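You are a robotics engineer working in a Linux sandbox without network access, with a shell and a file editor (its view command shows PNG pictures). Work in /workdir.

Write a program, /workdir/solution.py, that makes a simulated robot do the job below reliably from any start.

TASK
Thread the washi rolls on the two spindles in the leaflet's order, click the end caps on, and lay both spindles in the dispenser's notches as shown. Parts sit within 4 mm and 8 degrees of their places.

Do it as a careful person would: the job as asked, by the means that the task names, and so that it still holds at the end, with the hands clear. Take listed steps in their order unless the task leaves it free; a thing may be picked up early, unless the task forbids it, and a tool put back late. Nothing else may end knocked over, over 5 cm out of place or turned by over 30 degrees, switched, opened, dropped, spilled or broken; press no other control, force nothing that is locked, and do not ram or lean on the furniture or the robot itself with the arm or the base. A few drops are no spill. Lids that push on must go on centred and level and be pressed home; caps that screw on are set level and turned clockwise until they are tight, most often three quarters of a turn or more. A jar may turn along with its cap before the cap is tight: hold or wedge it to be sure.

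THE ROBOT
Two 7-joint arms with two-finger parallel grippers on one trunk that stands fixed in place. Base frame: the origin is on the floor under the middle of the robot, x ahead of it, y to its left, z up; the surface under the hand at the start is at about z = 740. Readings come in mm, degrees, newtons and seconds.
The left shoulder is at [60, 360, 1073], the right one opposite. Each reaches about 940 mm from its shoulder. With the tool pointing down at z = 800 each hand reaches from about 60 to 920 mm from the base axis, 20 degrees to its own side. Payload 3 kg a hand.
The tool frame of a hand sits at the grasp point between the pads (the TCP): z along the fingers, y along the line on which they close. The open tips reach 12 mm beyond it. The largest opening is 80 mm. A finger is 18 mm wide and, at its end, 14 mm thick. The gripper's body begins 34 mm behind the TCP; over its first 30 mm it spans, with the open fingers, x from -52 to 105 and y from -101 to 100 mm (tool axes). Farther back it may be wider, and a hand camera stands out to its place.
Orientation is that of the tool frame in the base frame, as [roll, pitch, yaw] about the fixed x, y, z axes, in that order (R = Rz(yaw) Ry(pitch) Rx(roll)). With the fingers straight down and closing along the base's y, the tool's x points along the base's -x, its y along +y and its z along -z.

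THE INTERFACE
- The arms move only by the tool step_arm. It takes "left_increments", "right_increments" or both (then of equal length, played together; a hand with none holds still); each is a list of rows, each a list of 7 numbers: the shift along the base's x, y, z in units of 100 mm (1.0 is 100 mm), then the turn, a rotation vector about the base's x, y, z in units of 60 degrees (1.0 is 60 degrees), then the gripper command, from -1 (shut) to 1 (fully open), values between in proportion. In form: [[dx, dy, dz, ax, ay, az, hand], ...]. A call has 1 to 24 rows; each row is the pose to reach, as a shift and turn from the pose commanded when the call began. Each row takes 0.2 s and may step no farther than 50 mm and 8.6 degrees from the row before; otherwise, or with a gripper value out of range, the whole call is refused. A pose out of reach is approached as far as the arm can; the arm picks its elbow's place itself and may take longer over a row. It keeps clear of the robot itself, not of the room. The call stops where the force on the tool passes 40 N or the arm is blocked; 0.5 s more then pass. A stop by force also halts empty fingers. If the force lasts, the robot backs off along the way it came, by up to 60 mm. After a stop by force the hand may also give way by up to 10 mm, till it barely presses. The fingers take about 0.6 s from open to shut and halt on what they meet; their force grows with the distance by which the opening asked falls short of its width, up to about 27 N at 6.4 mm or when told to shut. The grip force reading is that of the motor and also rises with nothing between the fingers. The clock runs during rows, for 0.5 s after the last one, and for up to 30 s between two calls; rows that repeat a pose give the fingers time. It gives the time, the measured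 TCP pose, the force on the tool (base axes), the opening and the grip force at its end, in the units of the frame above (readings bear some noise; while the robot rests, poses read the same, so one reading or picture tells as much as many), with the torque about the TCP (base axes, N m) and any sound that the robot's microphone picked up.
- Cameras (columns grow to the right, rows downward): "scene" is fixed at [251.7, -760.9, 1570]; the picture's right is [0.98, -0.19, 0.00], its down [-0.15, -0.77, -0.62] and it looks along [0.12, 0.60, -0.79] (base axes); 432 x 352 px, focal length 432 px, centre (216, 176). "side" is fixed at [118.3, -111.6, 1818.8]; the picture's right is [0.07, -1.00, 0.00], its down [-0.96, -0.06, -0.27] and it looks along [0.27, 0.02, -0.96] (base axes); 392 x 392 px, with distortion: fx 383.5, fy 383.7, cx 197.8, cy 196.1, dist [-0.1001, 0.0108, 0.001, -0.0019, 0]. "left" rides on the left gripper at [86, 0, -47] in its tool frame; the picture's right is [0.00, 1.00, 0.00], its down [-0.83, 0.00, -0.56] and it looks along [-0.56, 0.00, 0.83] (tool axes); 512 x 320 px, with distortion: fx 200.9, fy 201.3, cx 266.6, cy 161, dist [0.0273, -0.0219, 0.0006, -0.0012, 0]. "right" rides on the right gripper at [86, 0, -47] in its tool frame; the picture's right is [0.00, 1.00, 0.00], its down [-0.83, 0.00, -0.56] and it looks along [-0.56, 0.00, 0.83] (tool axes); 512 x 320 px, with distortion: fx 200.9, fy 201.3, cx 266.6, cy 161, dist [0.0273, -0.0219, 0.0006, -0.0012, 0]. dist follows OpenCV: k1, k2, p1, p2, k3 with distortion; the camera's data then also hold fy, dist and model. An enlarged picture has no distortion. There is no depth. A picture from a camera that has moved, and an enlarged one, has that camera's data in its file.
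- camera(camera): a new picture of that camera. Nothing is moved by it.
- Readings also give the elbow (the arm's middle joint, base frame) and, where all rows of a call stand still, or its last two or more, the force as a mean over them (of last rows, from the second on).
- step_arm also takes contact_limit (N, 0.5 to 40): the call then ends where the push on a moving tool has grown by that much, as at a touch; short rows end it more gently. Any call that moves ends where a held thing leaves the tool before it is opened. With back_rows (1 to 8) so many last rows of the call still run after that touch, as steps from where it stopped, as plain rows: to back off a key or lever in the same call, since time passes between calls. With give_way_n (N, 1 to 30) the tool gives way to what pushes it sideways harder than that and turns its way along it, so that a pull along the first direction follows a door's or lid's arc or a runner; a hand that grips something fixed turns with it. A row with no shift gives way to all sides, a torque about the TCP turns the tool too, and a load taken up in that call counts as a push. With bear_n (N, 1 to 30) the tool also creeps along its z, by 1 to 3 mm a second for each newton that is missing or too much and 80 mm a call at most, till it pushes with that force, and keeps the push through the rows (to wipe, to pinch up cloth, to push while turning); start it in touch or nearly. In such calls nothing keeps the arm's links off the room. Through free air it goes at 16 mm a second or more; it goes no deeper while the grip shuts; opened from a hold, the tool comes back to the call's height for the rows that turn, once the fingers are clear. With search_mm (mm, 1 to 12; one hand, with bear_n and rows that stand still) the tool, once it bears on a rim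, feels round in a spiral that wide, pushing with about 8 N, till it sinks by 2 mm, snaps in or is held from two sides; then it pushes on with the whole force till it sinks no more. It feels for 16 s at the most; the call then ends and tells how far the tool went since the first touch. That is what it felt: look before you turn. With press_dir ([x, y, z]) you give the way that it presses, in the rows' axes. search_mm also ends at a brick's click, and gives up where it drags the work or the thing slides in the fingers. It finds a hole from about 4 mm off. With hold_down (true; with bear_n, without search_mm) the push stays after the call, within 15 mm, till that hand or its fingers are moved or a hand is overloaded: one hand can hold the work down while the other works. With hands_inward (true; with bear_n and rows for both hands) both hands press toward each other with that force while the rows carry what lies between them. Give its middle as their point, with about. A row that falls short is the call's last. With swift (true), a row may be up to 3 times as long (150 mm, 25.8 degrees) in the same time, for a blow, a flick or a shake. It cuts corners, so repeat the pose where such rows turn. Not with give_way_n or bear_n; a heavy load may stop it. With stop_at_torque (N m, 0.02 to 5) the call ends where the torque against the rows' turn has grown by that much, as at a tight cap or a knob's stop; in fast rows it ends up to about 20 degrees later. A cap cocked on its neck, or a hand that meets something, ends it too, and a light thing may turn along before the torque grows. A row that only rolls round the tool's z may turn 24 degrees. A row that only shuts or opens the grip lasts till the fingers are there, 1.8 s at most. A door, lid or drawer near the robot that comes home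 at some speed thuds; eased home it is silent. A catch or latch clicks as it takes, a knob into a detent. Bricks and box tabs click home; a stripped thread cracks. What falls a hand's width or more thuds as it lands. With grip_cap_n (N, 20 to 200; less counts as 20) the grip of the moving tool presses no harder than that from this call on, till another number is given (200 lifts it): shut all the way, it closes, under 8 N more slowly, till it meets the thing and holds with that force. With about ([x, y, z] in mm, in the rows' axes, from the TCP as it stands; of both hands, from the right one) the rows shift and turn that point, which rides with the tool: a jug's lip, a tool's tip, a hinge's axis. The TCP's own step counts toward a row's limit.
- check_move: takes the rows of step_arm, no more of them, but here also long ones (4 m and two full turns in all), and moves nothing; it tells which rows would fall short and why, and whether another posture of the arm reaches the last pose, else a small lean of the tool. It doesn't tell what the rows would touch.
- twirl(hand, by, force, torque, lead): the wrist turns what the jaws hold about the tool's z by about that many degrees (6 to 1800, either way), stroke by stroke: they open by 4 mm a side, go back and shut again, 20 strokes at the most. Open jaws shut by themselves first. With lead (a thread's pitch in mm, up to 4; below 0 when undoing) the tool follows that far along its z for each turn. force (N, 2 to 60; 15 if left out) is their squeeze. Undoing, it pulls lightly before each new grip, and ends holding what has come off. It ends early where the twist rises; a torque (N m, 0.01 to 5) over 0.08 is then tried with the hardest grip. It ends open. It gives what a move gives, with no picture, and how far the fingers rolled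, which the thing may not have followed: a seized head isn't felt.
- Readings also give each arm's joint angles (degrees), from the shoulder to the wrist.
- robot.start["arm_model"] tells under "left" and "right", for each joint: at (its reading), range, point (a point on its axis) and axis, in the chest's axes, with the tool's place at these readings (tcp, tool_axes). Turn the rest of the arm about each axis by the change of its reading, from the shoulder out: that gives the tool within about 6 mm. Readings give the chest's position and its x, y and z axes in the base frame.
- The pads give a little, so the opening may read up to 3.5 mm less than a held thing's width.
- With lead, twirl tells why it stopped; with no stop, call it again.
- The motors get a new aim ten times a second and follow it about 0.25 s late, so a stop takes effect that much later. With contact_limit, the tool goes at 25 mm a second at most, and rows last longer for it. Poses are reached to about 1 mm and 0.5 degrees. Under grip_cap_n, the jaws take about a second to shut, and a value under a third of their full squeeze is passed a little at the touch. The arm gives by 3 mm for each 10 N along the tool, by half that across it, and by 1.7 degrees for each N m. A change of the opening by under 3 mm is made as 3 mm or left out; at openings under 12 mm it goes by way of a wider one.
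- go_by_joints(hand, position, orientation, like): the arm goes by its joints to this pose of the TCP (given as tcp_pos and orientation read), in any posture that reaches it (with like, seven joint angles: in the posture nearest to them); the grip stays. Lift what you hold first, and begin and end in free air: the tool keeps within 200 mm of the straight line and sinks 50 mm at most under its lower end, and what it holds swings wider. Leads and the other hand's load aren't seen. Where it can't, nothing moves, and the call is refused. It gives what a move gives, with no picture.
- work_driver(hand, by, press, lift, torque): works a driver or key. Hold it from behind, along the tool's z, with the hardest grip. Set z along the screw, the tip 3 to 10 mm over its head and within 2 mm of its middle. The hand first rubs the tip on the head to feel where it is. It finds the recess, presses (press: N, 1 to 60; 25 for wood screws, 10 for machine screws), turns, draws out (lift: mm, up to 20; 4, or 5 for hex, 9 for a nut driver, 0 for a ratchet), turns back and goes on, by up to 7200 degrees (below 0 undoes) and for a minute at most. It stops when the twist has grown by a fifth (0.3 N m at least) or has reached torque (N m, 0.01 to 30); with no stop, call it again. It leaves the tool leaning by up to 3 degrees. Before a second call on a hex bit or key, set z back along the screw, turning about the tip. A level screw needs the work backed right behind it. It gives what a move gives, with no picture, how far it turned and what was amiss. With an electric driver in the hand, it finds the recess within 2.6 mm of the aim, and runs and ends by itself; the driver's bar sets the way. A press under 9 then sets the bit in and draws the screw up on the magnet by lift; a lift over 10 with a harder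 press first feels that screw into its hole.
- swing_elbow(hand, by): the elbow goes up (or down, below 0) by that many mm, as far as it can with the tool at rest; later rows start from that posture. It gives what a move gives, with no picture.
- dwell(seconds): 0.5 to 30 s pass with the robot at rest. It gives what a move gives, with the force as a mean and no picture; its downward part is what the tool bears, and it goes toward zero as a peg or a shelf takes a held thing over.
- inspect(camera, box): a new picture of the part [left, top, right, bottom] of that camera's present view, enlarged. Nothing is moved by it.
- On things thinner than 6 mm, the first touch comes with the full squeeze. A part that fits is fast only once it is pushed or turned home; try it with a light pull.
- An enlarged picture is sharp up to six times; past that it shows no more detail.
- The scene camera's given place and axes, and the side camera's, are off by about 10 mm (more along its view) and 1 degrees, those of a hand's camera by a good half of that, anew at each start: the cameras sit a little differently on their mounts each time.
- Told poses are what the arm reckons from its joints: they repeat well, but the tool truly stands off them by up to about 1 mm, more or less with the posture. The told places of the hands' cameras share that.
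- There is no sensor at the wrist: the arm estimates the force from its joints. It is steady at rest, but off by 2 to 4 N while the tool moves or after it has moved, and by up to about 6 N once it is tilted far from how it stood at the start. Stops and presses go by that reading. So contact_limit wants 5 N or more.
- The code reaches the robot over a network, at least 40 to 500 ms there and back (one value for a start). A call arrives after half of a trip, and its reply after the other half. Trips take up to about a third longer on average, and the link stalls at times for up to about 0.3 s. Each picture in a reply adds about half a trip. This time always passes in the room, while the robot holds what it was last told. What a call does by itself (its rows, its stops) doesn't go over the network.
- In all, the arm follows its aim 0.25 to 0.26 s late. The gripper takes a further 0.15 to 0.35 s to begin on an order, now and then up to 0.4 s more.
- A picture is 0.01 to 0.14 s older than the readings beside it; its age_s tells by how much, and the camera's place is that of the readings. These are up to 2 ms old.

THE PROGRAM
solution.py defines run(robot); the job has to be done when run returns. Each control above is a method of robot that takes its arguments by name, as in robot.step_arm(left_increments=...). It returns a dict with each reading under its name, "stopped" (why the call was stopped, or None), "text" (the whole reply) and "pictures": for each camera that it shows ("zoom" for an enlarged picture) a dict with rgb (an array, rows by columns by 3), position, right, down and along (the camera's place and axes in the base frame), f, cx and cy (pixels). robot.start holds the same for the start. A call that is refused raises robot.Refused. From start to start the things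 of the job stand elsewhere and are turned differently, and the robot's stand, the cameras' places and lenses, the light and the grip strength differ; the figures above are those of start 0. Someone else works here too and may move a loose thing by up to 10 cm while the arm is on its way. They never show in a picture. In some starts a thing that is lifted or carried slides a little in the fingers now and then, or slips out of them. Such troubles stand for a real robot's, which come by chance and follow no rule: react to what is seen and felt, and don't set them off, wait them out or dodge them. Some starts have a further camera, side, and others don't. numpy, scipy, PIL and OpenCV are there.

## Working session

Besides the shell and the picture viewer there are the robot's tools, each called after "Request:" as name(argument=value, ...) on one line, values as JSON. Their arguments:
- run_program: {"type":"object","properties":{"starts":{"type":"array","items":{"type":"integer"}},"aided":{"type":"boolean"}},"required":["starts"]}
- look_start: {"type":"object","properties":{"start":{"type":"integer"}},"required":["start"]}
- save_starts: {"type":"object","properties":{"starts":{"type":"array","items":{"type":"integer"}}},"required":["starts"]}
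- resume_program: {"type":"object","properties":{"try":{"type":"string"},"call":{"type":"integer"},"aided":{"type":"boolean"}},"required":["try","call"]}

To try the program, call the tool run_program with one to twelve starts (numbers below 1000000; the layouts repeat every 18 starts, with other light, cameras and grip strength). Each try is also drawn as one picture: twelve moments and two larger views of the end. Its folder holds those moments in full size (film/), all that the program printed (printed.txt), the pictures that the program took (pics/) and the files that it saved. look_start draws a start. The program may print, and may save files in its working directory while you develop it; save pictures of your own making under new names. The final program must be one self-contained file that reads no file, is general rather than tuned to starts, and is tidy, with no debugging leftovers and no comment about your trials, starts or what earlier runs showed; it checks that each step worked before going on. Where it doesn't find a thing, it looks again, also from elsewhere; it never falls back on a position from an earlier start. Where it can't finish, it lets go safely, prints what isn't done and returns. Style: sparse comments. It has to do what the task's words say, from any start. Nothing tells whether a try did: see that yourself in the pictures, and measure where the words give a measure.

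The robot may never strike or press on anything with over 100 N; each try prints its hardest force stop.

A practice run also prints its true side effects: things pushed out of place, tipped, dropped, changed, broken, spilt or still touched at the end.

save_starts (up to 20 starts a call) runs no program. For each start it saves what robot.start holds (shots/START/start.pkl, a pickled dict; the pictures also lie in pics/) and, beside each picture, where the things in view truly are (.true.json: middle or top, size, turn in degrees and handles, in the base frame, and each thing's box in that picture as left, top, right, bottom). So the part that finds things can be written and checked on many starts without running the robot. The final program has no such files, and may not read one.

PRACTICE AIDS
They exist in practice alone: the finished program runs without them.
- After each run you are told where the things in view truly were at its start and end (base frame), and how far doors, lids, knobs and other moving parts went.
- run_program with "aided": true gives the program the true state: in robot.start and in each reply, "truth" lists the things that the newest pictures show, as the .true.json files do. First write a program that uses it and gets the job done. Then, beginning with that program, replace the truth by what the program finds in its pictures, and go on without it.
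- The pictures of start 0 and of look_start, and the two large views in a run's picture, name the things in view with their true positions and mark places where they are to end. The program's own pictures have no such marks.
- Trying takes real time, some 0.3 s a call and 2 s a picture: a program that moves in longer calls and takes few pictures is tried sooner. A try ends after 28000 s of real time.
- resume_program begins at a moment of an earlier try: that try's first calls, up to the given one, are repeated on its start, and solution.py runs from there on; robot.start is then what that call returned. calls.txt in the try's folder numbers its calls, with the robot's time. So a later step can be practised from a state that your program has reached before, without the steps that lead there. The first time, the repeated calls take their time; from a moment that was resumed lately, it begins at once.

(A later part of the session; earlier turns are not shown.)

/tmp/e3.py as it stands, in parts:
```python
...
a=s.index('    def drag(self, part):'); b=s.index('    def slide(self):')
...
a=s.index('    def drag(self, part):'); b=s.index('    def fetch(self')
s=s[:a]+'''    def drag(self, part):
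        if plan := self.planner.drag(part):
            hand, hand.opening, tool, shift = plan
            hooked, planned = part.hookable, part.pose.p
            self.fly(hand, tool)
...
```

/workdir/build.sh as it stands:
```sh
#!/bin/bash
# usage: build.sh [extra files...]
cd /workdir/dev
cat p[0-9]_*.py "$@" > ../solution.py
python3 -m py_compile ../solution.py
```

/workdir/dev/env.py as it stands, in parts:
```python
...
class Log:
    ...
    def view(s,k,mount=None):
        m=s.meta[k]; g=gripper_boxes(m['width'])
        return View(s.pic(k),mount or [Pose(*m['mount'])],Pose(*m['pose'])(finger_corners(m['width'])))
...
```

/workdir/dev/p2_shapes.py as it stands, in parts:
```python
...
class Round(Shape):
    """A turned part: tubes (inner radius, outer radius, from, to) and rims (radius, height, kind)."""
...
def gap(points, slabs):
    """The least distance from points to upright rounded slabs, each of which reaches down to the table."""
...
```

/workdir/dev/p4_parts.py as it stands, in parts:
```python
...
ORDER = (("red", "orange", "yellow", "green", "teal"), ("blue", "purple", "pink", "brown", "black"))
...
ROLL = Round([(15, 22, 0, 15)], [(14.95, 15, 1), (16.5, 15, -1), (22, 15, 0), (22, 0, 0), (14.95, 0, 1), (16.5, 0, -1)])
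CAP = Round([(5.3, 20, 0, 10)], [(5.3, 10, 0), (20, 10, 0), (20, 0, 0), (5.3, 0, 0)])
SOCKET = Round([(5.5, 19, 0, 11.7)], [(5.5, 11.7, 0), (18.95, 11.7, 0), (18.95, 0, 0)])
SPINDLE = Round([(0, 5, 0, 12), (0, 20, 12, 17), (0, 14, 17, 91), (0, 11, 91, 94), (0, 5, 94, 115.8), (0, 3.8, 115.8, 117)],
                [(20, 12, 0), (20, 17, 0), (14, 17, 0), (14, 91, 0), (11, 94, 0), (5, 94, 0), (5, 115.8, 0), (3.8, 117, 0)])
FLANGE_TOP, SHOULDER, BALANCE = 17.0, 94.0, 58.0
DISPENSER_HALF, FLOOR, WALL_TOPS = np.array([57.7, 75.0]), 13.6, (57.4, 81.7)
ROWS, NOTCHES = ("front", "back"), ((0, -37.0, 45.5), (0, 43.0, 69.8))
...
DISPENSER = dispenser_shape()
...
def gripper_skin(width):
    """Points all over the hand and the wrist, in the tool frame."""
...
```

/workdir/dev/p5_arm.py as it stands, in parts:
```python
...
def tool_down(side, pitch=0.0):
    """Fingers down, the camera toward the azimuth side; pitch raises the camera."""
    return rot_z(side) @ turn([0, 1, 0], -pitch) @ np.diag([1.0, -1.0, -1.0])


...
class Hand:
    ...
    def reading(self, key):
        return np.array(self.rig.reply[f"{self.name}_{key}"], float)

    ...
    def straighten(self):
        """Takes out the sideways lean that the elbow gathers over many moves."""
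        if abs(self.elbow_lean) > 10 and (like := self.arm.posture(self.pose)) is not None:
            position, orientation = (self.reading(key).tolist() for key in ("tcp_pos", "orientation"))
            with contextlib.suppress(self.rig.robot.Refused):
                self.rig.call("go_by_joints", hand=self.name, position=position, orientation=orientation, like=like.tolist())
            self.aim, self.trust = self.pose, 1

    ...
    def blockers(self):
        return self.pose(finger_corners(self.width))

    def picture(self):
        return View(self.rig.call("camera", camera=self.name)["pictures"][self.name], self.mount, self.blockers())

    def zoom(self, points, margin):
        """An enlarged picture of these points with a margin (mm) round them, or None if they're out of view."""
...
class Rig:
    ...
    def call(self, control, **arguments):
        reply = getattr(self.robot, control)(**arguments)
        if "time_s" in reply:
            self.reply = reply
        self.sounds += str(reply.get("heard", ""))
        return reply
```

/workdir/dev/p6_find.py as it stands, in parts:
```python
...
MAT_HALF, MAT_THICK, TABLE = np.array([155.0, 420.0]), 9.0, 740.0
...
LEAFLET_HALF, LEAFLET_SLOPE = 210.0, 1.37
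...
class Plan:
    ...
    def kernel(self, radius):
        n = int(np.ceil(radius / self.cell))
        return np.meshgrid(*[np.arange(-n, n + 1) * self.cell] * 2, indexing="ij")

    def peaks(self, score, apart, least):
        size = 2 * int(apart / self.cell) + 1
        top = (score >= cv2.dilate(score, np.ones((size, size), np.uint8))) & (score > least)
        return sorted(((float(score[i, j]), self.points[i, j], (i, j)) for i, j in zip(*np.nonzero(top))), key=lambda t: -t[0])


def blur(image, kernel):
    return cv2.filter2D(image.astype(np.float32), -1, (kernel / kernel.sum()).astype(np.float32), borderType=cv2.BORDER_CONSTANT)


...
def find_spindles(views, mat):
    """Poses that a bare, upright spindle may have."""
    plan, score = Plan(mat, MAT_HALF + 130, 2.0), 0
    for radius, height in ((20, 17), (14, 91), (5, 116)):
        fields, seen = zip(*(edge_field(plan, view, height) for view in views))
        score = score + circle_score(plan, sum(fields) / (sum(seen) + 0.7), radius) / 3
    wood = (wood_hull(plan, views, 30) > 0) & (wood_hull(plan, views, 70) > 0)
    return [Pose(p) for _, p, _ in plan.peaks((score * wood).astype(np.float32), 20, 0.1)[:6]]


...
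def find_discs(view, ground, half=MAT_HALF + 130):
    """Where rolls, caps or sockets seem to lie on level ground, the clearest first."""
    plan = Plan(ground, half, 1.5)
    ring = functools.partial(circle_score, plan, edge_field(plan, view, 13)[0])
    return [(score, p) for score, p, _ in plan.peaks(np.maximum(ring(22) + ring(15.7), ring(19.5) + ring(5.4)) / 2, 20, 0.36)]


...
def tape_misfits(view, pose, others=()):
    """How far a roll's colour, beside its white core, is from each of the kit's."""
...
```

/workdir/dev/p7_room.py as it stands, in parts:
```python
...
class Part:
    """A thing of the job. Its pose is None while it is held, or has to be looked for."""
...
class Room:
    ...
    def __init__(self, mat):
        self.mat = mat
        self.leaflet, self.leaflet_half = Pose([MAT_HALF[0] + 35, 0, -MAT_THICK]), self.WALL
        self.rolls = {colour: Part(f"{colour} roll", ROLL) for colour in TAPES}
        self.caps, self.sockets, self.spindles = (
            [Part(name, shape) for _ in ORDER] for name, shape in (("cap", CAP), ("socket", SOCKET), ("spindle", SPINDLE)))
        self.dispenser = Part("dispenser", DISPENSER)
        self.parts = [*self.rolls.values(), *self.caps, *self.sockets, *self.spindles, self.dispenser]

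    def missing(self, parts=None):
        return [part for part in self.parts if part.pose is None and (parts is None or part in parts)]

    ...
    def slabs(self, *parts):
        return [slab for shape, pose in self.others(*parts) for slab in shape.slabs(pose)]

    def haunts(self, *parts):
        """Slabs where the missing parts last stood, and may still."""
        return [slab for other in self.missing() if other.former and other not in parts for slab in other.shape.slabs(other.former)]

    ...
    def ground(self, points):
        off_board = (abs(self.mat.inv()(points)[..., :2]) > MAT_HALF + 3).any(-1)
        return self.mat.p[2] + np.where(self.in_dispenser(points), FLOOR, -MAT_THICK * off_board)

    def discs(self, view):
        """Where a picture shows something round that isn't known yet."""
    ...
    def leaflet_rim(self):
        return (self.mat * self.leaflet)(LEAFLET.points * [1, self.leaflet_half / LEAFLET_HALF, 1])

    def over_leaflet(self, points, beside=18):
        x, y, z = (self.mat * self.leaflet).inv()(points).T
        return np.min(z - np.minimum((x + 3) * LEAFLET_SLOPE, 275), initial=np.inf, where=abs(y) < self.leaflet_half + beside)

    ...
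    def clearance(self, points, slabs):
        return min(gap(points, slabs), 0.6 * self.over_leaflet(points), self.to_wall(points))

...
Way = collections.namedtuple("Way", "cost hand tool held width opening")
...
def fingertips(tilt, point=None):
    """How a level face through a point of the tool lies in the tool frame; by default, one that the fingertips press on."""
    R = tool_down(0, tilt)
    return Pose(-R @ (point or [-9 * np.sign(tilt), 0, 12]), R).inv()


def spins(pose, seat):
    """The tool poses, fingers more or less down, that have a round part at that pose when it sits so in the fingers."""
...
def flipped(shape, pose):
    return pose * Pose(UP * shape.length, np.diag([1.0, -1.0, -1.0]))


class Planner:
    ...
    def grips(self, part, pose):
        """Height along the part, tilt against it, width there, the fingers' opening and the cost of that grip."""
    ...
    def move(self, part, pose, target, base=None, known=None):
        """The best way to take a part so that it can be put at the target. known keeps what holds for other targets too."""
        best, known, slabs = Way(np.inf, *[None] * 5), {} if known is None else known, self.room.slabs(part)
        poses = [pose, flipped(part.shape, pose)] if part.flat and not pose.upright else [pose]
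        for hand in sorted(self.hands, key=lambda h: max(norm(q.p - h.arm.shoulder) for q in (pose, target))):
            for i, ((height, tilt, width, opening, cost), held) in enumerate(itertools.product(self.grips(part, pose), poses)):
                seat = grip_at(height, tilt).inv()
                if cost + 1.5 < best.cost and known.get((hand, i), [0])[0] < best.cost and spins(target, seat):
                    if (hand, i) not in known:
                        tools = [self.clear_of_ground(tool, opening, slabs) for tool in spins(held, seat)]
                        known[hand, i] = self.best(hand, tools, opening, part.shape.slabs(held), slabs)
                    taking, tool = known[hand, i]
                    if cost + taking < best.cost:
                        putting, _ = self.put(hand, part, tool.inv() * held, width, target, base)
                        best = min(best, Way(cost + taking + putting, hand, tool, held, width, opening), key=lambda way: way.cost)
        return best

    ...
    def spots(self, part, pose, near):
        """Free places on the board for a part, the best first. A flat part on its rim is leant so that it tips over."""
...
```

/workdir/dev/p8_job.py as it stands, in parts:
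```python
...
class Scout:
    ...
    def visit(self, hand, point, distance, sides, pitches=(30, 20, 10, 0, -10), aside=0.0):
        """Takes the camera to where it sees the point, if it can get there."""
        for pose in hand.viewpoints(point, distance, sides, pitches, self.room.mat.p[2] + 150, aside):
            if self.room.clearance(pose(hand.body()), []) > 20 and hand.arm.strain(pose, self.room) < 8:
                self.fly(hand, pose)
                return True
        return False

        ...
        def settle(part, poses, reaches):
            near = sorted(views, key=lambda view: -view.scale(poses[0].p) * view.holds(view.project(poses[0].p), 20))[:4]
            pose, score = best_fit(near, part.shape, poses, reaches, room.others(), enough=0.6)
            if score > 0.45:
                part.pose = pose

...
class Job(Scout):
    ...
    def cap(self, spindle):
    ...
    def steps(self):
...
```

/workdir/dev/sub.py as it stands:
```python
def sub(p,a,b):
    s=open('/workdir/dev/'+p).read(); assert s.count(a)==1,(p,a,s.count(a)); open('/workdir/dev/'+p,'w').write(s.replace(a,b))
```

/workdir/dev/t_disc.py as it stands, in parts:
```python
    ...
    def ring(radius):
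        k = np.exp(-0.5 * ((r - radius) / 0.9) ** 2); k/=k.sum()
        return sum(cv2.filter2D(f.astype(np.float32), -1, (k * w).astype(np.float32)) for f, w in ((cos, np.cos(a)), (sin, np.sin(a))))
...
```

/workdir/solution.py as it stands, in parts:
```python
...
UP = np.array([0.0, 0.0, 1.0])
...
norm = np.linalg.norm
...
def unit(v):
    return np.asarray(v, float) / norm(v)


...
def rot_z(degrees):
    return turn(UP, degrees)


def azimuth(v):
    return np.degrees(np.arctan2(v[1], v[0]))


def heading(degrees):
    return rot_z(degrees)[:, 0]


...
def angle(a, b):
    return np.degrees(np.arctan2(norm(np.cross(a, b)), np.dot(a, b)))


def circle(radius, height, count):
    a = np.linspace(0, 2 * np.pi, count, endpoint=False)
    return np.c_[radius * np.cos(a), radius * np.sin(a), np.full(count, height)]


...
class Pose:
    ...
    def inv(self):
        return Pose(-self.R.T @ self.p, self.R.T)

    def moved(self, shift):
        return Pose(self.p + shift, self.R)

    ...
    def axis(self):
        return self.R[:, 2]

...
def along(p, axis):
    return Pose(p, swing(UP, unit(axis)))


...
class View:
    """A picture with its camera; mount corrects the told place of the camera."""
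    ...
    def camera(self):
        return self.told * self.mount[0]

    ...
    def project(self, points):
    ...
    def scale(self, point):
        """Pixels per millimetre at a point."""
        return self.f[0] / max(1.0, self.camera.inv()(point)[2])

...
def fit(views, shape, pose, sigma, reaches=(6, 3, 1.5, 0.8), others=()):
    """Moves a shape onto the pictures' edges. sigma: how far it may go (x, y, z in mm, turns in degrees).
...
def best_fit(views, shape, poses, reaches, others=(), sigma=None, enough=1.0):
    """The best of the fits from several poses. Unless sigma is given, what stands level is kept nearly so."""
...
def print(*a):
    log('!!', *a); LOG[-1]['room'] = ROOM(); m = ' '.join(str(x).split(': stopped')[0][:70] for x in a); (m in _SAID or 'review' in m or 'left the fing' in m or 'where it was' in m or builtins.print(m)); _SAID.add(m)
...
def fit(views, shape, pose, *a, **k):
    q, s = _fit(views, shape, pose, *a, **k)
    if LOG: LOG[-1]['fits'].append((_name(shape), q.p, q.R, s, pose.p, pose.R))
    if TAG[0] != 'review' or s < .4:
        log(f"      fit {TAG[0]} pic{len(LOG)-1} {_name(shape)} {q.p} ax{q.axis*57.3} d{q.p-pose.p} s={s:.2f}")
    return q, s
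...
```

View /workdir/v/a.png

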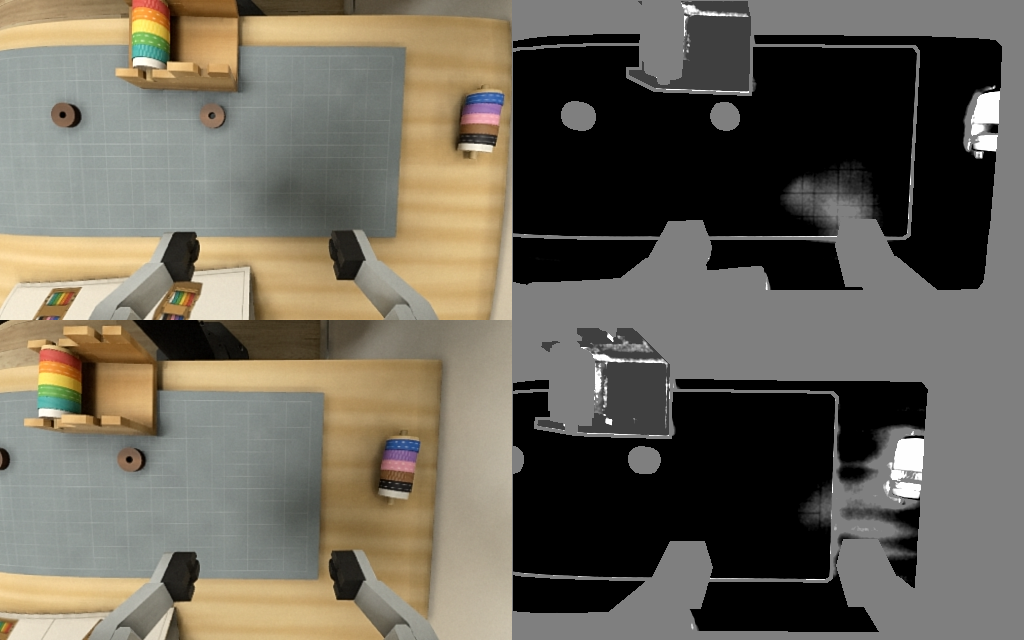

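```bash
cd /workdir; ./build.sh; python3 -m pyflakes solution.py 2>&1 | head; python3 - <<'E'
import ast,re,collections
s=open('/workdir/solution.py').read(); t=ast.parse(s)
names=collections.Counter(re.findall(r'[A-Za-z_]\w*',s))
for n in ast.walk(t):
    if isinstance(n,(ast.FunctionDef,ast.ClassDef)) and names[n.name]<2 and not n.name.startswith('__'): print('unused def',n.name)
    if isinstance(n,ast.Name) and isinstance(n.ctx,ast.Store) and names[n.id]<2: print('unused name',n.id,n.lineno)
    if isinstance(n,ast.Attribute) and isinstance(n.ctx,ast.Store) and names[n.attr]<2: print('unused attr',n.attr,n.lineno)
    if isinstance(n,ast.FunctionDef):
        used={x.id for x in ast.walk(n) if isinstance(x,ast.Name) and isinstance(x.ctx,ast.Load)}
        st={x.id for x in ast.walk(n) if isinstance(x,ast.Name) and isinstance(x.ctx,ast.Store)}|{a.arg for a in n.args.args}
        if st-used-{'_','self'}: print('unused local',n.name,st-used-{'_','self'})
L=[len(l) for l in s.split('\n')]
print(len(L),[sum(x>k for x in L) for k in (100,110,120,130,140)])
E
awk 'length>125 {print FILENAME":"FNR": "$0}' dev/p[0-9]_*.py
```

```text
python3.13: No module named pyflakes
unused local edges {'eye'}
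1794 [200, 131, 66, 15, 1]
dev/p2_shapes.py:36:         spread = np.random.default_rng(0).uniform([-self.radius, -self.radius, 0], [self.radius, self.radius, self.length], (2000, 3))
dev/p2_shapes.py:64:         return [[*pose(UP * (h0 + h1) / 2), *way[:2], lean * (h1 - h0) / 2, r * (1 - rise), r * rise, rise * (h1 - h0) / 2 + r * lean]
dev/p4_parts.py:6:              blue=(.25, .44, .86), purple=(.55, .39, .82), pink=(.98, .72, .87), brown=(.55, .36, .25), black=(.22, .23, .26))
dev/p4_parts.py:23:         for a, b, z in ((y0, y1, h - 5), (y0, c - 5.6, top - 6), (c + 5.6, y1, top - 6), (y0, c - 9.6, top), (c + 9.6, y1, top)):
dev/p4_parts.py:52:     return [[(a * x, s * (width / 2 + y), z) for x, *ys, z in piece for y in ys for a in (-1, 1)] for piece in pieces for s in (-1, 1)]
dev/p4_parts.py:68:     """A spindle with so many rolls on it; the sixth piece is the cap. Rolls have play, so their rims give only a rough pose."""
dev/p5_arm.py:52:         """0 in a comfortable posture, more toward the joints' limits; inf out of reach, or near the wall or the other arm."""
dev/p5_arm.py:83:         return Pose(self.reading("tcp_pos"), Rotation.from_euler("xyz", self.reading("orientation"), degrees=True).as_matrix())
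dev/p5_arm.py:196:         """Poses from which the camera sees the point at that distance, so far aside in its picture, the fingers above floor."""
dev/p6_find.py:32:         return sorted(((float(score[i, j]), self.points[i, j], (i, j)) for i, j in zip(*np.nonzero(top))), key=lambda t: -t[0])
dev/p6_find.py:36:     return cv2.filter2D(image.astype(np.float32), -1, (kernel / kernel.sum()).astype(np.float32), borderType=cv2.BORDER_CONSTANT)
dev/p6_find.py:49:         score = blur(field, out < -border) + blur(field, (out > -border) & (out < 0)) - 2 * blur(field, (out > 0) & (out < border))
dev/p6_find.py:123:     return sum(cv2.filter2D(part(field).astype(np.float32), -1, part(kernel).astype(np.float32)) for part in (np.real, np.imag))
dev/p6_find.py:130:     return [(score, p) for score, p, _ in plan.peaks(np.maximum(ring(22) + ring(15.7), ring(19.5) + ring(5.4)) / 2, 20, 0.36)]
dev/p6_find.py:191:             near = [roll.moved(p - roll.p) for _, p in find_discs(view, roll) if norm(p - roll.p) < 25] if reaches[0] > 5 else []
dev/p7_room.py:60:         return [slab for other in self.missing() if other.former and other not in parts for slab in other.shape.slabs(other.former)]
dev/p7_room.py:85:         return np.min(z - np.minimum((x + 3) * LEAFLET_SLOPE, 275), initial=np.inf, where=abs(y) < self.leaflet_half + beside)
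dev/p7_room.py:103:         """How a flat part may lie near a point: on the dispenser, the board or the table, or tilted over the board's edge."""
dev/p7_room.py:108:         poses = [Pose([*point[:2], self.mat.p[2] - drop]) for drop, may in ((0, out.max() < 12), (MAT_THICK, out.max() > 10)) if may]
dev/p7_room.py:165:             grips = [(h, side * (90 + tilt), cost + abs(tilt) / 8) for h, cost in places for tilt in self.TILTS[:7] for side in (1, -1)] + grips
dev/p7_room.py:173:         if (points[:, 2] - room.ground(points)).min() < 1 or gap(points, work) < 2 or (free := room.clearance(points, slabs)) < 3:
dev/p7_room.py:200:         return tool.moved(up * next((z for z in (lift, lift + 3, lift + 6) if z < 12 and gap(tips + z * up, slabs) > 3), lift))
dev/p7_room.py:205:         cost, tool = self.best(hand, spins(target, seat), width + 10, work, self.room.slabs(part, base) + self.room.haunts(part))
dev/p7_room.py:214:             for i, ((height, tilt, width, opening, cost), held) in enumerate(itertools.product(self.grips(part, pose), poses)):
dev/p7_room.py:223:                         best = min(best, Way(cost + taking + putting, hand, tool, held, width, opening), key=lambda way: way.cost)
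dev/p7_room.py:248:         shifts = sorted((distance * heading(way) for distance in (25, 45, 70) for way in range(0, 360, 15)), key=freedom, reverse=True)
dev/p7_room.py:255:         """The hand, opening, tool pose and shift for drawing a part into the open: by a finger in its hole, or else on its top."""
dev/p7_room.py:261:             places, holds = part.pose([shape.middle, *circle(12, 5, 6)] if part.flat else np.outer([54, 30, 80], UP)), [(14, None)]
dev/p7_room.py:264:                 tools = [tool for p in places for tool in spins(Pose([*p[:2], top]), fingertips(tilt, point))[::1 if point else 2]]
dev/p7_room.py:266:                 tools = [tool for tool in tools if all(room.clearance(tool(gripper_skin(opening)) + s, slabs) > 3 for s in sweep)]
dev/p7_room.py:273:         """The least shift that takes the dispenser clear of the sockets, with the hand and tool pose for doing it by a wall."""
dev/p7_room.py:279:                 tools = [pose * Pose([x, y, 76], tool_down(side)) for x in (-52.7, 52.7) for y in (18, 64) for side in (90, 270)]
dev/p7_room.py:301:                     spots.append((norm((p - near)[:2]) / 100 + max(0, 70 - free) / 10 + abs(x) / 45 + 2 * abs(spot.axis[1]), spot))
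dev/p7_room.py:305:         """The way to take a part to a free spot from which it can go to the target, and that spot, if that costs less than worth."""
dev/p8_job.py:84:                 roll, score = fit(views, ROLL, Pose(p), (10, 10, 10, 4, 4, 1), (8, 5, 3, 1.5, 0.8)) if views[0] else (None, 0)
dev/p8_job.py:151:                     settle(min(lost, key=lambda part: 0 if part.last is None else norm(part.last - pose.p)), [pose], reaches[2:])
dev/p8_job.py:160:         strange = functools.partial(strangeness, mat=room.mat, leaflet=room.leaflet_rim(), known=others, dark=part is room.rolls["black"])
dev/p8_job.py:170:         lines = [(q(shape.middle), sign * q.axis) for q in guesses for sign in (1, -1)] + [(tried[-1], axis) for axis in (UP, *leans)]
dev/p8_job.py:179:                 misfits = tape_misfits(view, pose if (view.camera.p - pose.p) @ pose.axis > 0 else flipped(shape, pose), others)
dev/p8_job.py:180:                 part = room.rolls[min((colour for colour in misfits if room.rolls[colour] in room.missing()), key=misfits.get)]
dev/p8_job.py:190:                     starts = [goal.moved(z * UP) for z in np.arange(0, max(20, base.shape.skin[:, 2].max() - place.p[2] + 4), 6)]
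dev/p8_job.py:192:                     pose, score = best_fit(zooms, shape, starts, (5, 3, 1.5, 0.8), self.room.others(), (4, 4, 3, 8, 8, 8), 0.65)
dev/p8_job.py:243:             shifted = best_fit([view], part.shape, [part.pose.moved(7 * heading(a)) for a in (0, 90, 180, 270)], reaches, others)
dev/p8_job.py:539:         steps += [(f"laying the {row} spindle", self.lay, spindle, notch) for spindle, notch, row in zip(spindles, NOTCHES, ROWS)]
```

```bash
cd /workdir; awk 'length>120 && length<=125 {print FILENAME":"FNR": "$0}' dev/p[0-9]_*.py; cat dev/sub.py
```

```text
dev/p4_parts.py:5: TAPES = dict(red=(.8, .26, .25), orange=(.97, .61, .25), yellow=(.99, .89, .32), green=(.41, .69, .37), teal=(.17, .61, .65),
dev/p4_parts.py:10: SPINDLE = Round([(0, 5, 0, 12), (0, 20, 12, 17), (0, 14, 17, 91), (0, 11, 91, 94), (0, 5, 94, 115.8), (0, 3.8, 115.8, 117)],
dev/p4_parts.py:11:                 [(20, 12, 0), (20, 17, 0), (14, 17, 0), (14, 91, 0), (11, 94, 0), (5, 94, 0), (5, 115.8, 0), (3.8, 117, 0)])
dev/p5_arm.py:185:                 self.rig.call("go_by_joints", hand=self.name, position=position, orientation=orientation, like=like.tolist())
dev/p5_arm.py:228:         return View(self.rig.call("inspect", camera=self.name, box=box)["pictures"]["zoom"], self.mount, self.blockers())
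dev/p6_find.py:97:     return poses + [pose * Pose(R=rot_z(yaw)) * Pose([x, y, 0]) for yaw in (90, 270) for x in (-17, 17) for y in (-17, 17)]
dev/p7_room.py:31:         return norm(self.pose(self.shape.middle) - pose(self.shape.middle)) < slack and angle(self.pose.axis, pose.axis) < 8
dev/p7_room.py:42:             [Part(name, shape) for _ in ORDER] for name, shape in (("cap", CAP), ("socket", SOCKET), ("spindle", SPINDLE)))
dev/p7_room.py:63:         return self.dispenser.pose is not None and (abs(self.dispenser.pose.inv()(points)[..., :2]) < DISPENSER_HALF).all(-1)
dev/p7_room.py:74:             discs += [p for _, p in found if gap(p[None], DISPENSER.slabs(self.dispenser.pose)) < 8 * (height > FLOOR) + 1]
dev/p7_room.py:96:         return pose.moved(UP * max(0, self.mat.p[2] + self.CEILING - points[:, 2].min(), 25 - self.over_leaflet(points, 70)))
dev/p7_room.py:128:     """How a level face through a point of the tool lies in the tool frame; by default, one that the fingertips press on."""
dev/p7_room.py:170:         """How awkward it is to come straight down to this tool pose; work and slabs are what it deals with and all else."""
dev/p7_room.py:210:         """The best way to take a part so that it can be put at the target. known keeps what holds for other targets too."""
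dev/p7_room.py:237:         """Shifts along the ground that take a hemmed-in part into the open, first those after which it can be gripped."""
dev/p7_room.py:278:             if gap(axes, DISPENSER.slabs(pose.moved(shift))) > 33 and gap(pose.moved(shift)(DISPENSER.points), slabs) > 4:
dev/p7_room.py:296:                 poses = [along(p + UP * part.shape.radius - (BALANCE - 15) * heading(azimuth(a)) - 15 * a, a) for a in axes]
dev/p8_job.py:56:             if count < 2 and self.visit(hand, middle, 200, sides, (10, 0, 20, -10, 30)) and (view := hand.zoom(points, 22)):
dev/p8_job.py:75:         """Finds how the camera sits on the hand from one roll seen from many sides. Gives its height and a wide picture."""
dev/p8_job.py:82:             for p in sorted(discs, key=lambda p: norm(p - point) + 300 * (abs(mat.inv()(p)[:2]) > MAT_HALF - 40).any())[:5]:
dev/p8_job.py:140:             near = sorted(views, key=lambda view: -view.scale(poses[0].p) * view.holds(view.project(poses[0].p), 20))[:4]
dev/p8_job.py:259:         pose, score = best_fit([view], hand.part.shape, starts, (4, 2, 1, 0.8), self.room.others(), (4, 4, 4, 7, 7, 7), 0.58)
def sub(p,a,b):
    s=open('/workdir/dev/'+p).read(); assert s.count(a)==1,(p,a,s.count(a)); open('/workdir/dev/'+p,'w').write(s.replace(a,b))
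```

```bash
cd /workdir/dev; cp -r /workdir/dev /tmp/dev_bak_021; PYTHONPATH=. python3 - <<'E'
from sub import sub
f='p2_shapes.py'
sub(f,'''        spread = np.random.default_rng(0).uniform([-self.radius, -self.radius, 0], [self.radius, self.radius, self.length], (2000, 3))
''','''        corner = np.array([self.radius, self.radius, self.length])
        spread = np.random.default_rng(0).uniform(corner * [-1, -1, 0], corner, (2000, 3))
''')
sub(f,'''        return [[*pose(UP * (h0 + h1) / 2), *way[:2], lean * (h1 - h0) / 2, r * (1 - rise), r * rise, rise * (h1 - h0) / 2 + r * lean]
                for _, r, h0, h1 in self.tubes]
''','''        return [[*pose(UP * h), *way[:2], lean * half, r * (1 - rise), r * rise, rise * half + r * lean]
                for r, h, half in ((r, (h0 + h1) / 2, (h1 - h0) / 2) for _, r, h0, h1 in self.tubes)]
''')
f='p4_parts.py'
sub(f,'''TAPES = dict(red=(.8, .26, .25), orange=(.97, .61, .25), yellow=(.99, .89, .32), green=(.41, .69, .37), teal=(.17, .61, .65),
             blue=(.25, .44, .86), purple=(.55, .39, .82), pink=(.98, .72, .87), brown=(.55, .36, .25), black=(.22, .23, .26))
''','''TAPES = dict(red=(.8, .26, .25), orange=(.97, .61, .25), yellow=(.99, .89, .32), green=(.41, .69, .37),
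             teal=(.17, .61, .65), blue=(.25, .44, .86), purple=(.55, .39, .82), pink=(.98, .72, .87),
             brown=(.55, .36, .25), black=(.22, .23, .26))
''')
sub(f,'''SPINDLE = Round([(0, 5, 0, 12), (0, 20, 12, 17), (0, 14, 17, 91), (0, 11, 91, 94), (0, 5, 94, 115.8), (0, 3.8, 115.8, 117)],
                [(20, 12, 0), (20, 17, 0), (14, 17, 0), (14, 91, 0), (11, 94, 0), (5, 94, 0), (5, 115.8, 0), (3.8, 117, 0)])
''','''SPINDLE = Round(
    [(0, 5, 0, 12), (0, 20, 12, 17), (0, 14, 17, 91), (0, 11, 91, 94), (0, 5, 94, 115.8), (0, 3.8, 115.8, 117)],
    [(20, 12, 0), (20, 17, 0), (14, 17, 0), (14, 91, 0), (11, 94, 0), (5, 94, 0), (5, 115.8, 0), (3.8, 117, 0)])
''')
sub(f,'''(c + 5.6, y1, top - 6), (y0, c - 9.6, top), (c + 9.6, y1, top)):
''','''(c + 5.6, y1, top - 6),
                        (y0, c - 9.6, top), (c + 9.6, y1, top)):
''')
sub(f,'''for a in (-1, 1)] for piece in pieces for s in (-1, 1)]
''','''for a in (-1, 1)]
            for piece in pieces for s in (-1, 1)]
''')
sub(f,'''    """A spindle with so many rolls on it; the sixth piece is the cap. Rolls have play, so their rims give only a rough pose."""''',
'''    """A spindle with so many rolls on it, the cap being the sixth. Rolls have play: their rims give a rough pose."""''')
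f='p5_arm.py'
sub(f,'''"""0 in a comfortable posture, more toward the joints' limits; inf out of reach, or near the wall or the other arm."""''',
'''"""0 in an easy posture, more toward the joints' limits; inf out of reach, or near the wall or the other arm."""''')
sub(f,'''        return Pose(self.reading("tcp_pos"), Rotation.from_euler("xyz", self.reading("orientation"), degrees=True).as_matrix())
''','''        attitude = Rotation.from_euler("xyz", self.reading("orientation"), degrees=True)
        return Pose(self.reading("tcp_pos"), attitude.as_matrix())
''')
sub(f,'''"""Poses from which the camera sees the point at that distance, so far aside in its picture, the fingers above floor."""''',
'''"""Poses above floor from which the camera sees the point at that distance, so far aside in its picture."""''')
sub(f,'''            position, orientation = (self.reading(key).tolist() for key in ("tcp_pos", "orientation"))
''','''            here = dict(position=self.reading("tcp_pos").tolist(), orientation=self.reading("orientation").tolist())
''')
sub(f,'position=position, orientation=orientation, like=like.tolist())','like=like.tolist(), **here)')
sub(f,'''        return View(self.rig.call("inspect", camera=self.name, box=box)["pictures"]["zoom"], self.mount, self.blockers())
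''','''        reply = self.rig.call("inspect", camera=self.name, box=box)
        return View(reply["pictures"]["zoom"], self.mount, self.blockers())
''')
f='p6_find.py'
sub(f,'''        return sorted(((float(score[i, j]), self.points[i, j], (i, j)) for i, j in zip(*np.nonzero(top))), key=lambda t: -t[0])
''','''        return sorted(zip(score[top].tolist(), self.points[top]), key=lambda t: -t[0])
''')
sub(f,'''    return cv2.filter2D(image.astype(np.float32), -1, (kernel / kernel.sum()).astype(np.float32), borderType=cv2.BORDER_CONSTANT)
''','''    kernel = (kernel / kernel.sum()).astype(np.float32)
    return cv2.filter2D(image.astype(np.float32), -1, kernel, borderType=cv2.BORDER_CONSTANT)
''')
sub(f,'''        score = blur(field, out < -border) + blur(field, (out > -border) & (out < 0)) - 2 * blur(field, (out > 0) & (out < border))
''','''        core, rim, surround = out < -border, (out > -border) & (out < 0), (out > 0) & (out < border)
        score = blur(field, core) + blur(field, rim) - 2 * blur(field, surround)
''')
sub(f,'''    return poses + [pose * Pose(R=rot_z(yaw)) * Pose([x, y, 0]) for yaw in (90, 270) for x in (-17, 17) for y in (-17, 17)]
''','''    corners = [Pose([x, y, 0]) for x in (-17, 17) for y in (-17, 17)]
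    return poses + [pose * Pose(R=rot_z(yaw)) * corner for yaw in (90, 270) for corner in corners]
''')
sub(f,'for _, p, _ in plan.peaks(','for _, p in plan.peaks(')
sub(f,'''    return sum(cv2.filter2D(part(field).astype(np.float32), -1, part(kernel).astype(np.float32)) for part in (np.real, np.imag))
''','''    return sum(cv2.filter2D(np.float32(part(field)), -1, np.float32(part(kernel))) for part in (np.real, np.imag))
''')
sub(f,'''    return [(score, p) for score, p, _ in plan.peaks(np.maximum(ring(22) + ring(15.7), ring(19.5) + ring(5.4)) / 2, 20, 0.36)]
''','''    return plan.peaks(np.maximum(ring(22) + ring(15.7), ring(19.5) + ring(5.4)) / 2, 20, 0.36)
''')
sub(f,'''            near = [roll.moved(p - roll.p) for _, p in find_discs(view, roll) if norm(p - roll.p) < 25] if reaches[0] > 5 else []
''','''            discs = find_discs(view, roll) if reaches[0] > 5 else []
            near = [roll.moved(p - roll.p) for _, p in discs if norm(p - roll.p) < 25]
''')
f='p7_room.py'
sub(f,'''        return norm(self.pose(self.shape.middle) - pose(self.shape.middle)) < slack and angle(self.pose.axis, pose.axis) < 8
''','''        middle = self.shape.middle
        return norm(self.pose(middle) - pose(middle)) < slack and angle(self.pose.axis, pose.axis) < 8
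''')
sub(f,'''        self.caps, self.sockets, self.spindles = (
            [Part(name, shape) for _ in ORDER] for name, shape in (("cap", CAP), ("socket", SOCKET), ("spindle", SPINDLE)))
''','''        self.caps = [Part("cap", CAP) for _ in ORDER]
        self.sockets = [Part("socket", SOCKET) for _ in ORDER]
        self.spindles = [Part("spindle", SPINDLE) for _ in ORDER]
''')
sub(f,'''        return [slab for other in self.missing() if other.former and other not in parts for slab in other.shape.slabs(other.former)]
''','''        lost = [other for other in self.missing() if other.former and other not in parts]
        return [slab for other in lost for slab in other.shape.slabs(other.former)]
''')
sub(f,'''        return self.dispenser.pose is not None and (abs(self.dispenser.pose.inv()(points)[..., :2]) < DISPENSER_HALF).all(-1)
''','''        pose = self.dispenser.pose
        return pose is not None and (abs(pose.inv()(points)[..., :2]) < DISPENSER_HALF).all(-1)
''')
sub(f,'''            discs += [p for _, p in found if gap(p[None], DISPENSER.slabs(self.dispenser.pose)) < 8 * (height > FLOOR) + 1]
''','''            overhang = 9 if height > FLOOR else 1
            discs += [p for _, p in found if gap(p[None], DISPENSER.slabs(self.dispenser.pose)) < overhang]
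''')
sub(f,'''        return np.min(z - np.minimum((x + 3) * LEAFLET_SLOPE, 275), initial=np.inf, where=abs(y) < self.leaflet_half + beside)
''','''        heights = z - np.minimum((x + 3) * LEAFLET_SLOPE, 275)
        return np.min(heights, initial=np.inf, where=abs(y) < self.leaflet_half + beside)
''')
sub(f,'''        return pose.moved(UP * max(0, self.mat.p[2] + self.CEILING - points[:, 2].min(), 25 - self.over_leaflet(points, 70)))
''','''        lifts = 0, self.mat.p[2] + self.CEILING - points[:, 2].min(), 25 - self.over_leaflet(points, 70)
        return pose.moved(UP * max(lifts))
''')
sub(f,'''"""How a flat part may lie near a point: on the dispenser, the board or the table, or tilted over the board's edge."""''',
'''"""How a flat part may lie near a point: on the dispenser, the board or the table, or over the board's edge."""''')
sub(f,'''        poses = [Pose([*point[:2], self.mat.p[2] - drop]) for drop, may in ((0, out.max() < 12), (MAT_THICK, out.max() > 10)) if may]
''','''        levels = (0, out.max() < 12), (MAT_THICK, out.max() > 10)
        poses = [Pose([*point[:2], self.mat.p[2] - drop]) for drop, possible in levels if possible]
''')
sub(f,'''"""How a level face through a point of the tool lies in the tool frame; by default, one that the fingertips press on."""''',
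'''"""How a level face through a point of the tool lies in the tool frame; by default, through the fingertips."""''')
sub(f,'''cost + abs(tilt) / 8) for h, cost in places for tilt in self.TILTS[:7] for side in (1, -1)] + grips
''','''cost + abs(tilt) / 8)
                     for h, cost in places for tilt in self.TILTS[:7] for side in (1, -1)] + grips
''')
sub(f,'''"""How awkward it is to come straight down to this tool pose; work and slabs are what it deals with and all else."""''',
'''"""How awkward it is to come straight down to this tool pose; work is what it deals with, slabs all else."""''')
sub(f,'''        if (points[:, 2] - room.ground(points)).min() < 1 or gap(points, work) < 2 or (free := room.clearance(points, slabs)) < 3:
            return np.inf
''','''        if (points[:, 2] - room.ground(points)).min() < 1 or gap(points, work) < 2:
            return np.inf
        if (free := room.clearance(points, slabs)) < 3:
            return np.inf
''')
sub(f,'''        return tool.moved(up * next((z for z in (lift, lift + 3, lift + 6) if z < 12 and gap(tips + z * up, slabs) > 3), lift))
''','''        clear = (z for z in (lift, lift + 3, lift + 6) if z < 12 and gap(tips + z * up, slabs) > 3)
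        return tool.moved(up * next(clear, lift))
''')
sub(f,'''        cost, tool = self.best(hand, spins(target, seat), width + 10, work, self.room.slabs(part, base) + self.room.haunts(part))
''','''        slabs = self.room.slabs(part, base) + self.room.haunts(part)
        cost, tool = self.best(hand, spins(target, seat), width + 10, work, slabs)
''')
sub(f,'''"""The best way to take a part so that it can be put at the target. known keeps what holds for other targets too."""''',
'''"""The best way to take a part so that it can be put at the target. known keeps what holds for any target."""''')
sub(f,'''        for hand in sorted(self.hands, key=lambda h: max(norm(q.p - h.arm.shoulder) for q in (pose, target))):
            for i, ((height, tilt, width, opening, cost), held) in enumerate(itertools.product(self.grips(part, pose), poses)):
''','''        choices = list(itertools.product(self.grips(part, pose), poses))
        for hand in sorted(self.hands, key=lambda h: max(norm(q.p - h.arm.shoulder) for q in (pose, target))):
            for i, ((height, tilt, width, opening, cost), held) in enumerate(choices):
''')
sub(f,'''                        best = min(best, Way(cost + taking + putting, hand, tool, held, width, opening), key=lambda way: way.cost)
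''','''                        if cost + taking + putting < best.cost:
                            best = Way(cost + taking + putting, hand, tool, held, width, opening)
''')
sub(f,'''"""Shifts along the ground that take a hemmed-in part into the open, first those after which it can be gripped."""''',
'''"""Level shifts that take a hemmed-in part into the open, first those after which it can be gripped."""''')
sub(f,'''        shifts = sorted((distance * heading(way) for distance in (25, 45, 70) for way in range(0, 360, 15)), key=freedom, reverse=True)
''','''        shifts = [distance * heading(way) for distance in (25, 45, 70) for way in range(0, 360, 15)]
        shifts.sort(key=freedom, reverse=True)
''')
sub(f,'''"""The hand, opening, tool pose and shift for drawing a part into the open: by a finger in its hole, or else on its top."""''',
'''"""The hand, opening, tool pose and shift for drawing a part free by a finger in its hole or on its top."""''')
sub(f,'''            places, holds = part.pose([shape.middle, *circle(12, 5, 6)] if part.flat else np.outer([54, 30, 80], UP)), [(14, None)]
''','''            places = part.pose([shape.middle, *circle(12, 5, 6)] if part.flat else np.outer([54, 30, 80], UP))
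            holds = [(14, None)]
''')
sub(f,'''                tools = [tool for p in places for tool in spins(Pose([*p[:2], top]), fingertips(tilt, point))[::1 if point else 2]]
                sweep = np.linspace(shift + 5 * unit(shift), 0, 7)
                tools = [tool for tool in tools if all(room.clearance(tool(gripper_skin(opening)) + s, slabs) > 3 for s in sweep)]
''','''                seat, skin = fingertips(tilt, point), gripper_skin(opening)
                tools = [tool for p in places for tool in spins(Pose([*p[:2], top]), seat)[::1 if point else 2]]
                sweep = np.linspace(shift + 5 * unit(shift), 0, 7)
                tools = [tool for tool in tools if all(room.clearance(tool(skin) + s, slabs) > 3 for s in sweep)]
''')
sub(f,'''"""The least shift that takes the dispenser clear of the sockets, with the hand and tool pose for doing it by a wall."""''',
'''"""The least shift that takes the dispenser clear of the sockets, and the hand and tool pose for it."""''')
sub(f,'''            if gap(axes, DISPENSER.slabs(pose.moved(shift))) > 33 and gap(pose.moved(shift)(DISPENSER.points), slabs) > 4:
                tools = [pose * Pose([x, y, 76], tool_down(side)) for x in (-52.7, 52.7) for y in (18, 64) for side in (90, 270)]
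''','''            there = pose.moved(shift)
            if gap(axes, DISPENSER.slabs(there)) > 33 and gap(there(DISPENSER.points), slabs) > 4:
                tools = [pose * Pose([x, y, 76], tool_down(side))
                         for x in (-52.7, 52.7) for y in (18, 64) for side in (90, 270)]
''')
sub(f,'''                poses = [along(p + UP * part.shape.radius - (BALANCE - 15) * heading(azimuth(a)) - 15 * a, a) for a in axes]
''','''                over = p + UP * part.shape.radius
                poses = [along(over - (BALANCE - 15) * heading(azimuth(a)) - 15 * a, a) for a in axes]
''')
sub(f,'''                    spots.append((norm((p - near)[:2]) / 100 + max(0, 70 - free) / 10 + abs(x) / 45 + 2 * abs(spot.axis[1]), spot))
''','''                    cost = norm((p - near)[:2]) / 100 + max(0, 70 - free) / 10 + abs(x) / 45 + 2 * abs(spot.axis[1])
                    spots.append((cost, spot))
''')
sub(f,'''"""The way to take a part to a free spot from which it can go to the target, and that spot, if that costs less than worth."""''',
'''"""The way to a free spot from which a part can go to the target, and that spot, if it's worth the cost."""''')
f='p8_job.py'
sub(f,'''            if count < 2 and self.visit(hand, middle, 200, sides, (10, 0, 20, -10, 30)) and (view := hand.zoom(points, 22)):
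                count += 1
                yield view
''','''            if count < 2 and self.visit(hand, middle, 200, sides, (10, 0, 20, -10, 30)):
                if view := hand.zoom(points, 22):
                    count += 1
                    yield view
''')
sub(f,'''"""Finds how the camera sits on the hand from one roll seen from many sides. Gives its height and a wide picture."""''',
'''"""Finds the camera's mount from a roll seen from many sides. Gives the board's height and a wide picture."""''')
sub(f,'''            for p in sorted(discs, key=lambda p: norm(p - point) + 300 * (abs(mat.inv()(p)[:2]) > MAT_HALF - 40).any())[:5]:
                views = [hand.zoom(p, 45)]
                roll, score = fit(views, ROLL, Pose(p), (10, 10, 10, 4, 4, 1), (8, 5, 3, 1.5, 0.8)) if views[0] else (None, 0)
                if score > 0.55:
                    inward = hand.inward(p)
''','''            discs.sort(key=lambda p: norm(p - point) + 300 * (abs(mat.inv()(p)[:2]) > MAT_HALF - 40).any())
            for p in discs[:5]:
                if not (first := hand.zoom(p, 45)):
                    continue
                roll, score = fit([first], ROLL, Pose(p), (10, 10, 10, 4, 4, 1), (8, 5, 3, 1.5, 0.8))
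                if score > 0.55:
                    views, inward = [first], hand.inward(p)
''')
sub(f,'''            near = sorted(views, key=lambda view: -view.scale(poses[0].p) * view.holds(view.project(poses[0].p), 20))[:4]
''','''            p = poses[0].p
            near = sorted(views, key=lambda view: -view.scale(p) * view.holds(view.project(p), 20))[:4]
''')
sub(f,'''                    settle(min(lost, key=lambda part: 0 if part.last is None else norm(part.last - pose.p)), [pose], reaches[2:])
''','''                    nearest = min(lost, key=lambda part: 0 if part.last is None else norm(part.last - pose.p))
                    settle(nearest, [pose], reaches[2:])
''')
sub(f,'''mat=room.mat, leaflet=room.leaflet_rim(), known=others, dark=part is room.rolls["black"])
''','''mat=room.mat, leaflet=room.leaflet_rim(), known=others,
                                    dark=part is room.rolls["black"])
''')
sub(f,'''        lines = [(q(shape.middle), sign * q.axis) for q in guesses for sign in (1, -1)] + [(tried[-1], axis) for axis in (UP, *leans)]
''','''        lines = [(q(shape.middle), sign * q.axis) for q in guesses for sign in (1, -1)]
        lines += [(tried[-1], axis) for axis in (UP, *leans)]
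''')
sub(f,'''                misfits = tape_misfits(view, pose if (view.camera.p - pose.p) @ pose.axis > 0 else flipped(shape, pose), others)
                part = room.rolls[min((colour for colour in misfits if room.rolls[colour] in room.missing()), key=misfits.get)]
''','''                facing = pose if (view.camera.p - pose.p) @ pose.axis > 0 else flipped(shape, pose)
                lost = [colour for colour, roll in room.rolls.items() if roll in room.missing()]
                part = room.rolls[min(lost, key=tape_misfits(view, facing, others).get)]
''')
sub(f,'''                    starts = [goal.moved(z * UP) for z in np.arange(0, max(20, base.shape.skin[:, 2].max() - place.p[2] + 4), 6)]
''','''                    top = max(20, base.shape.skin[:, 2].max() - place.p[2] + 4)
                    starts, others = [goal.moved(z * UP) for z in np.arange(0, top, 6)], self.room.others()
''')
sub(f,'(5, 3, 1.5, 0.8), self.room.others(), (4, 4, 3, 8, 8, 8), 0.65)','(5, 3, 1.5, 0.8), others, (4, 4, 3, 8, 8, 8), 0.65)')
sub(f,'''            shifted = best_fit([view], part.shape, [part.pose.moved(7 * heading(a)) for a in (0, 90, 180, 270)], reaches, others)
''','''            starts = [part.pose.moved(7 * heading(a)) for a in (0, 90, 180, 270)]
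            shifted = best_fit([view], part.shape, starts, reaches, others)
''')
sub(f,'''        pose, score = best_fit([view], hand.part.shape, starts, (4, 2, 1, 0.8), self.room.others(), (4, 4, 4, 7, 7, 7), 0.58)
''','''        others, sigma = self.room.others(), (4, 4, 4, 7, 7, 7)
        pose, score = best_fit([view], hand.part.shape, starts, (4, 2, 1, 0.8), others, sigma, 0.58)
''')
sub(f,'''        steps += [(f"laying the {row} spindle", self.lay, spindle, notch) for spindle, notch, row in zip(spindles, NOTCHES, ROWS)]
''','''        for spindle, notch, row in zip(spindles, NOTCHES, ROWS):
            steps.append((f"laying the {row} spindle", self.lay, spindle, notch))
''')
E
cd ..; ./build.sh; awk 'length>120 {print FILENAME":"FNR": "$0}' dev/p[0-9]_*.py; wc solution.py
```

```text
 1838 11226 91707 solution.py
```

```bash
cd /workdir; ./build.sh dbg.py; python3 -c "print([(s,s%18) for s in (31013,32131,33249,34367,35485,36603,37721,38839,39957,41075)])"
```

```text
[(31013, 17), (32131, 1), (33249, 3), (34367, 5), (35485, 7), (36603, 9), (37721, 11), (38839, 13), (39957, 15), (41075, 17)]
```

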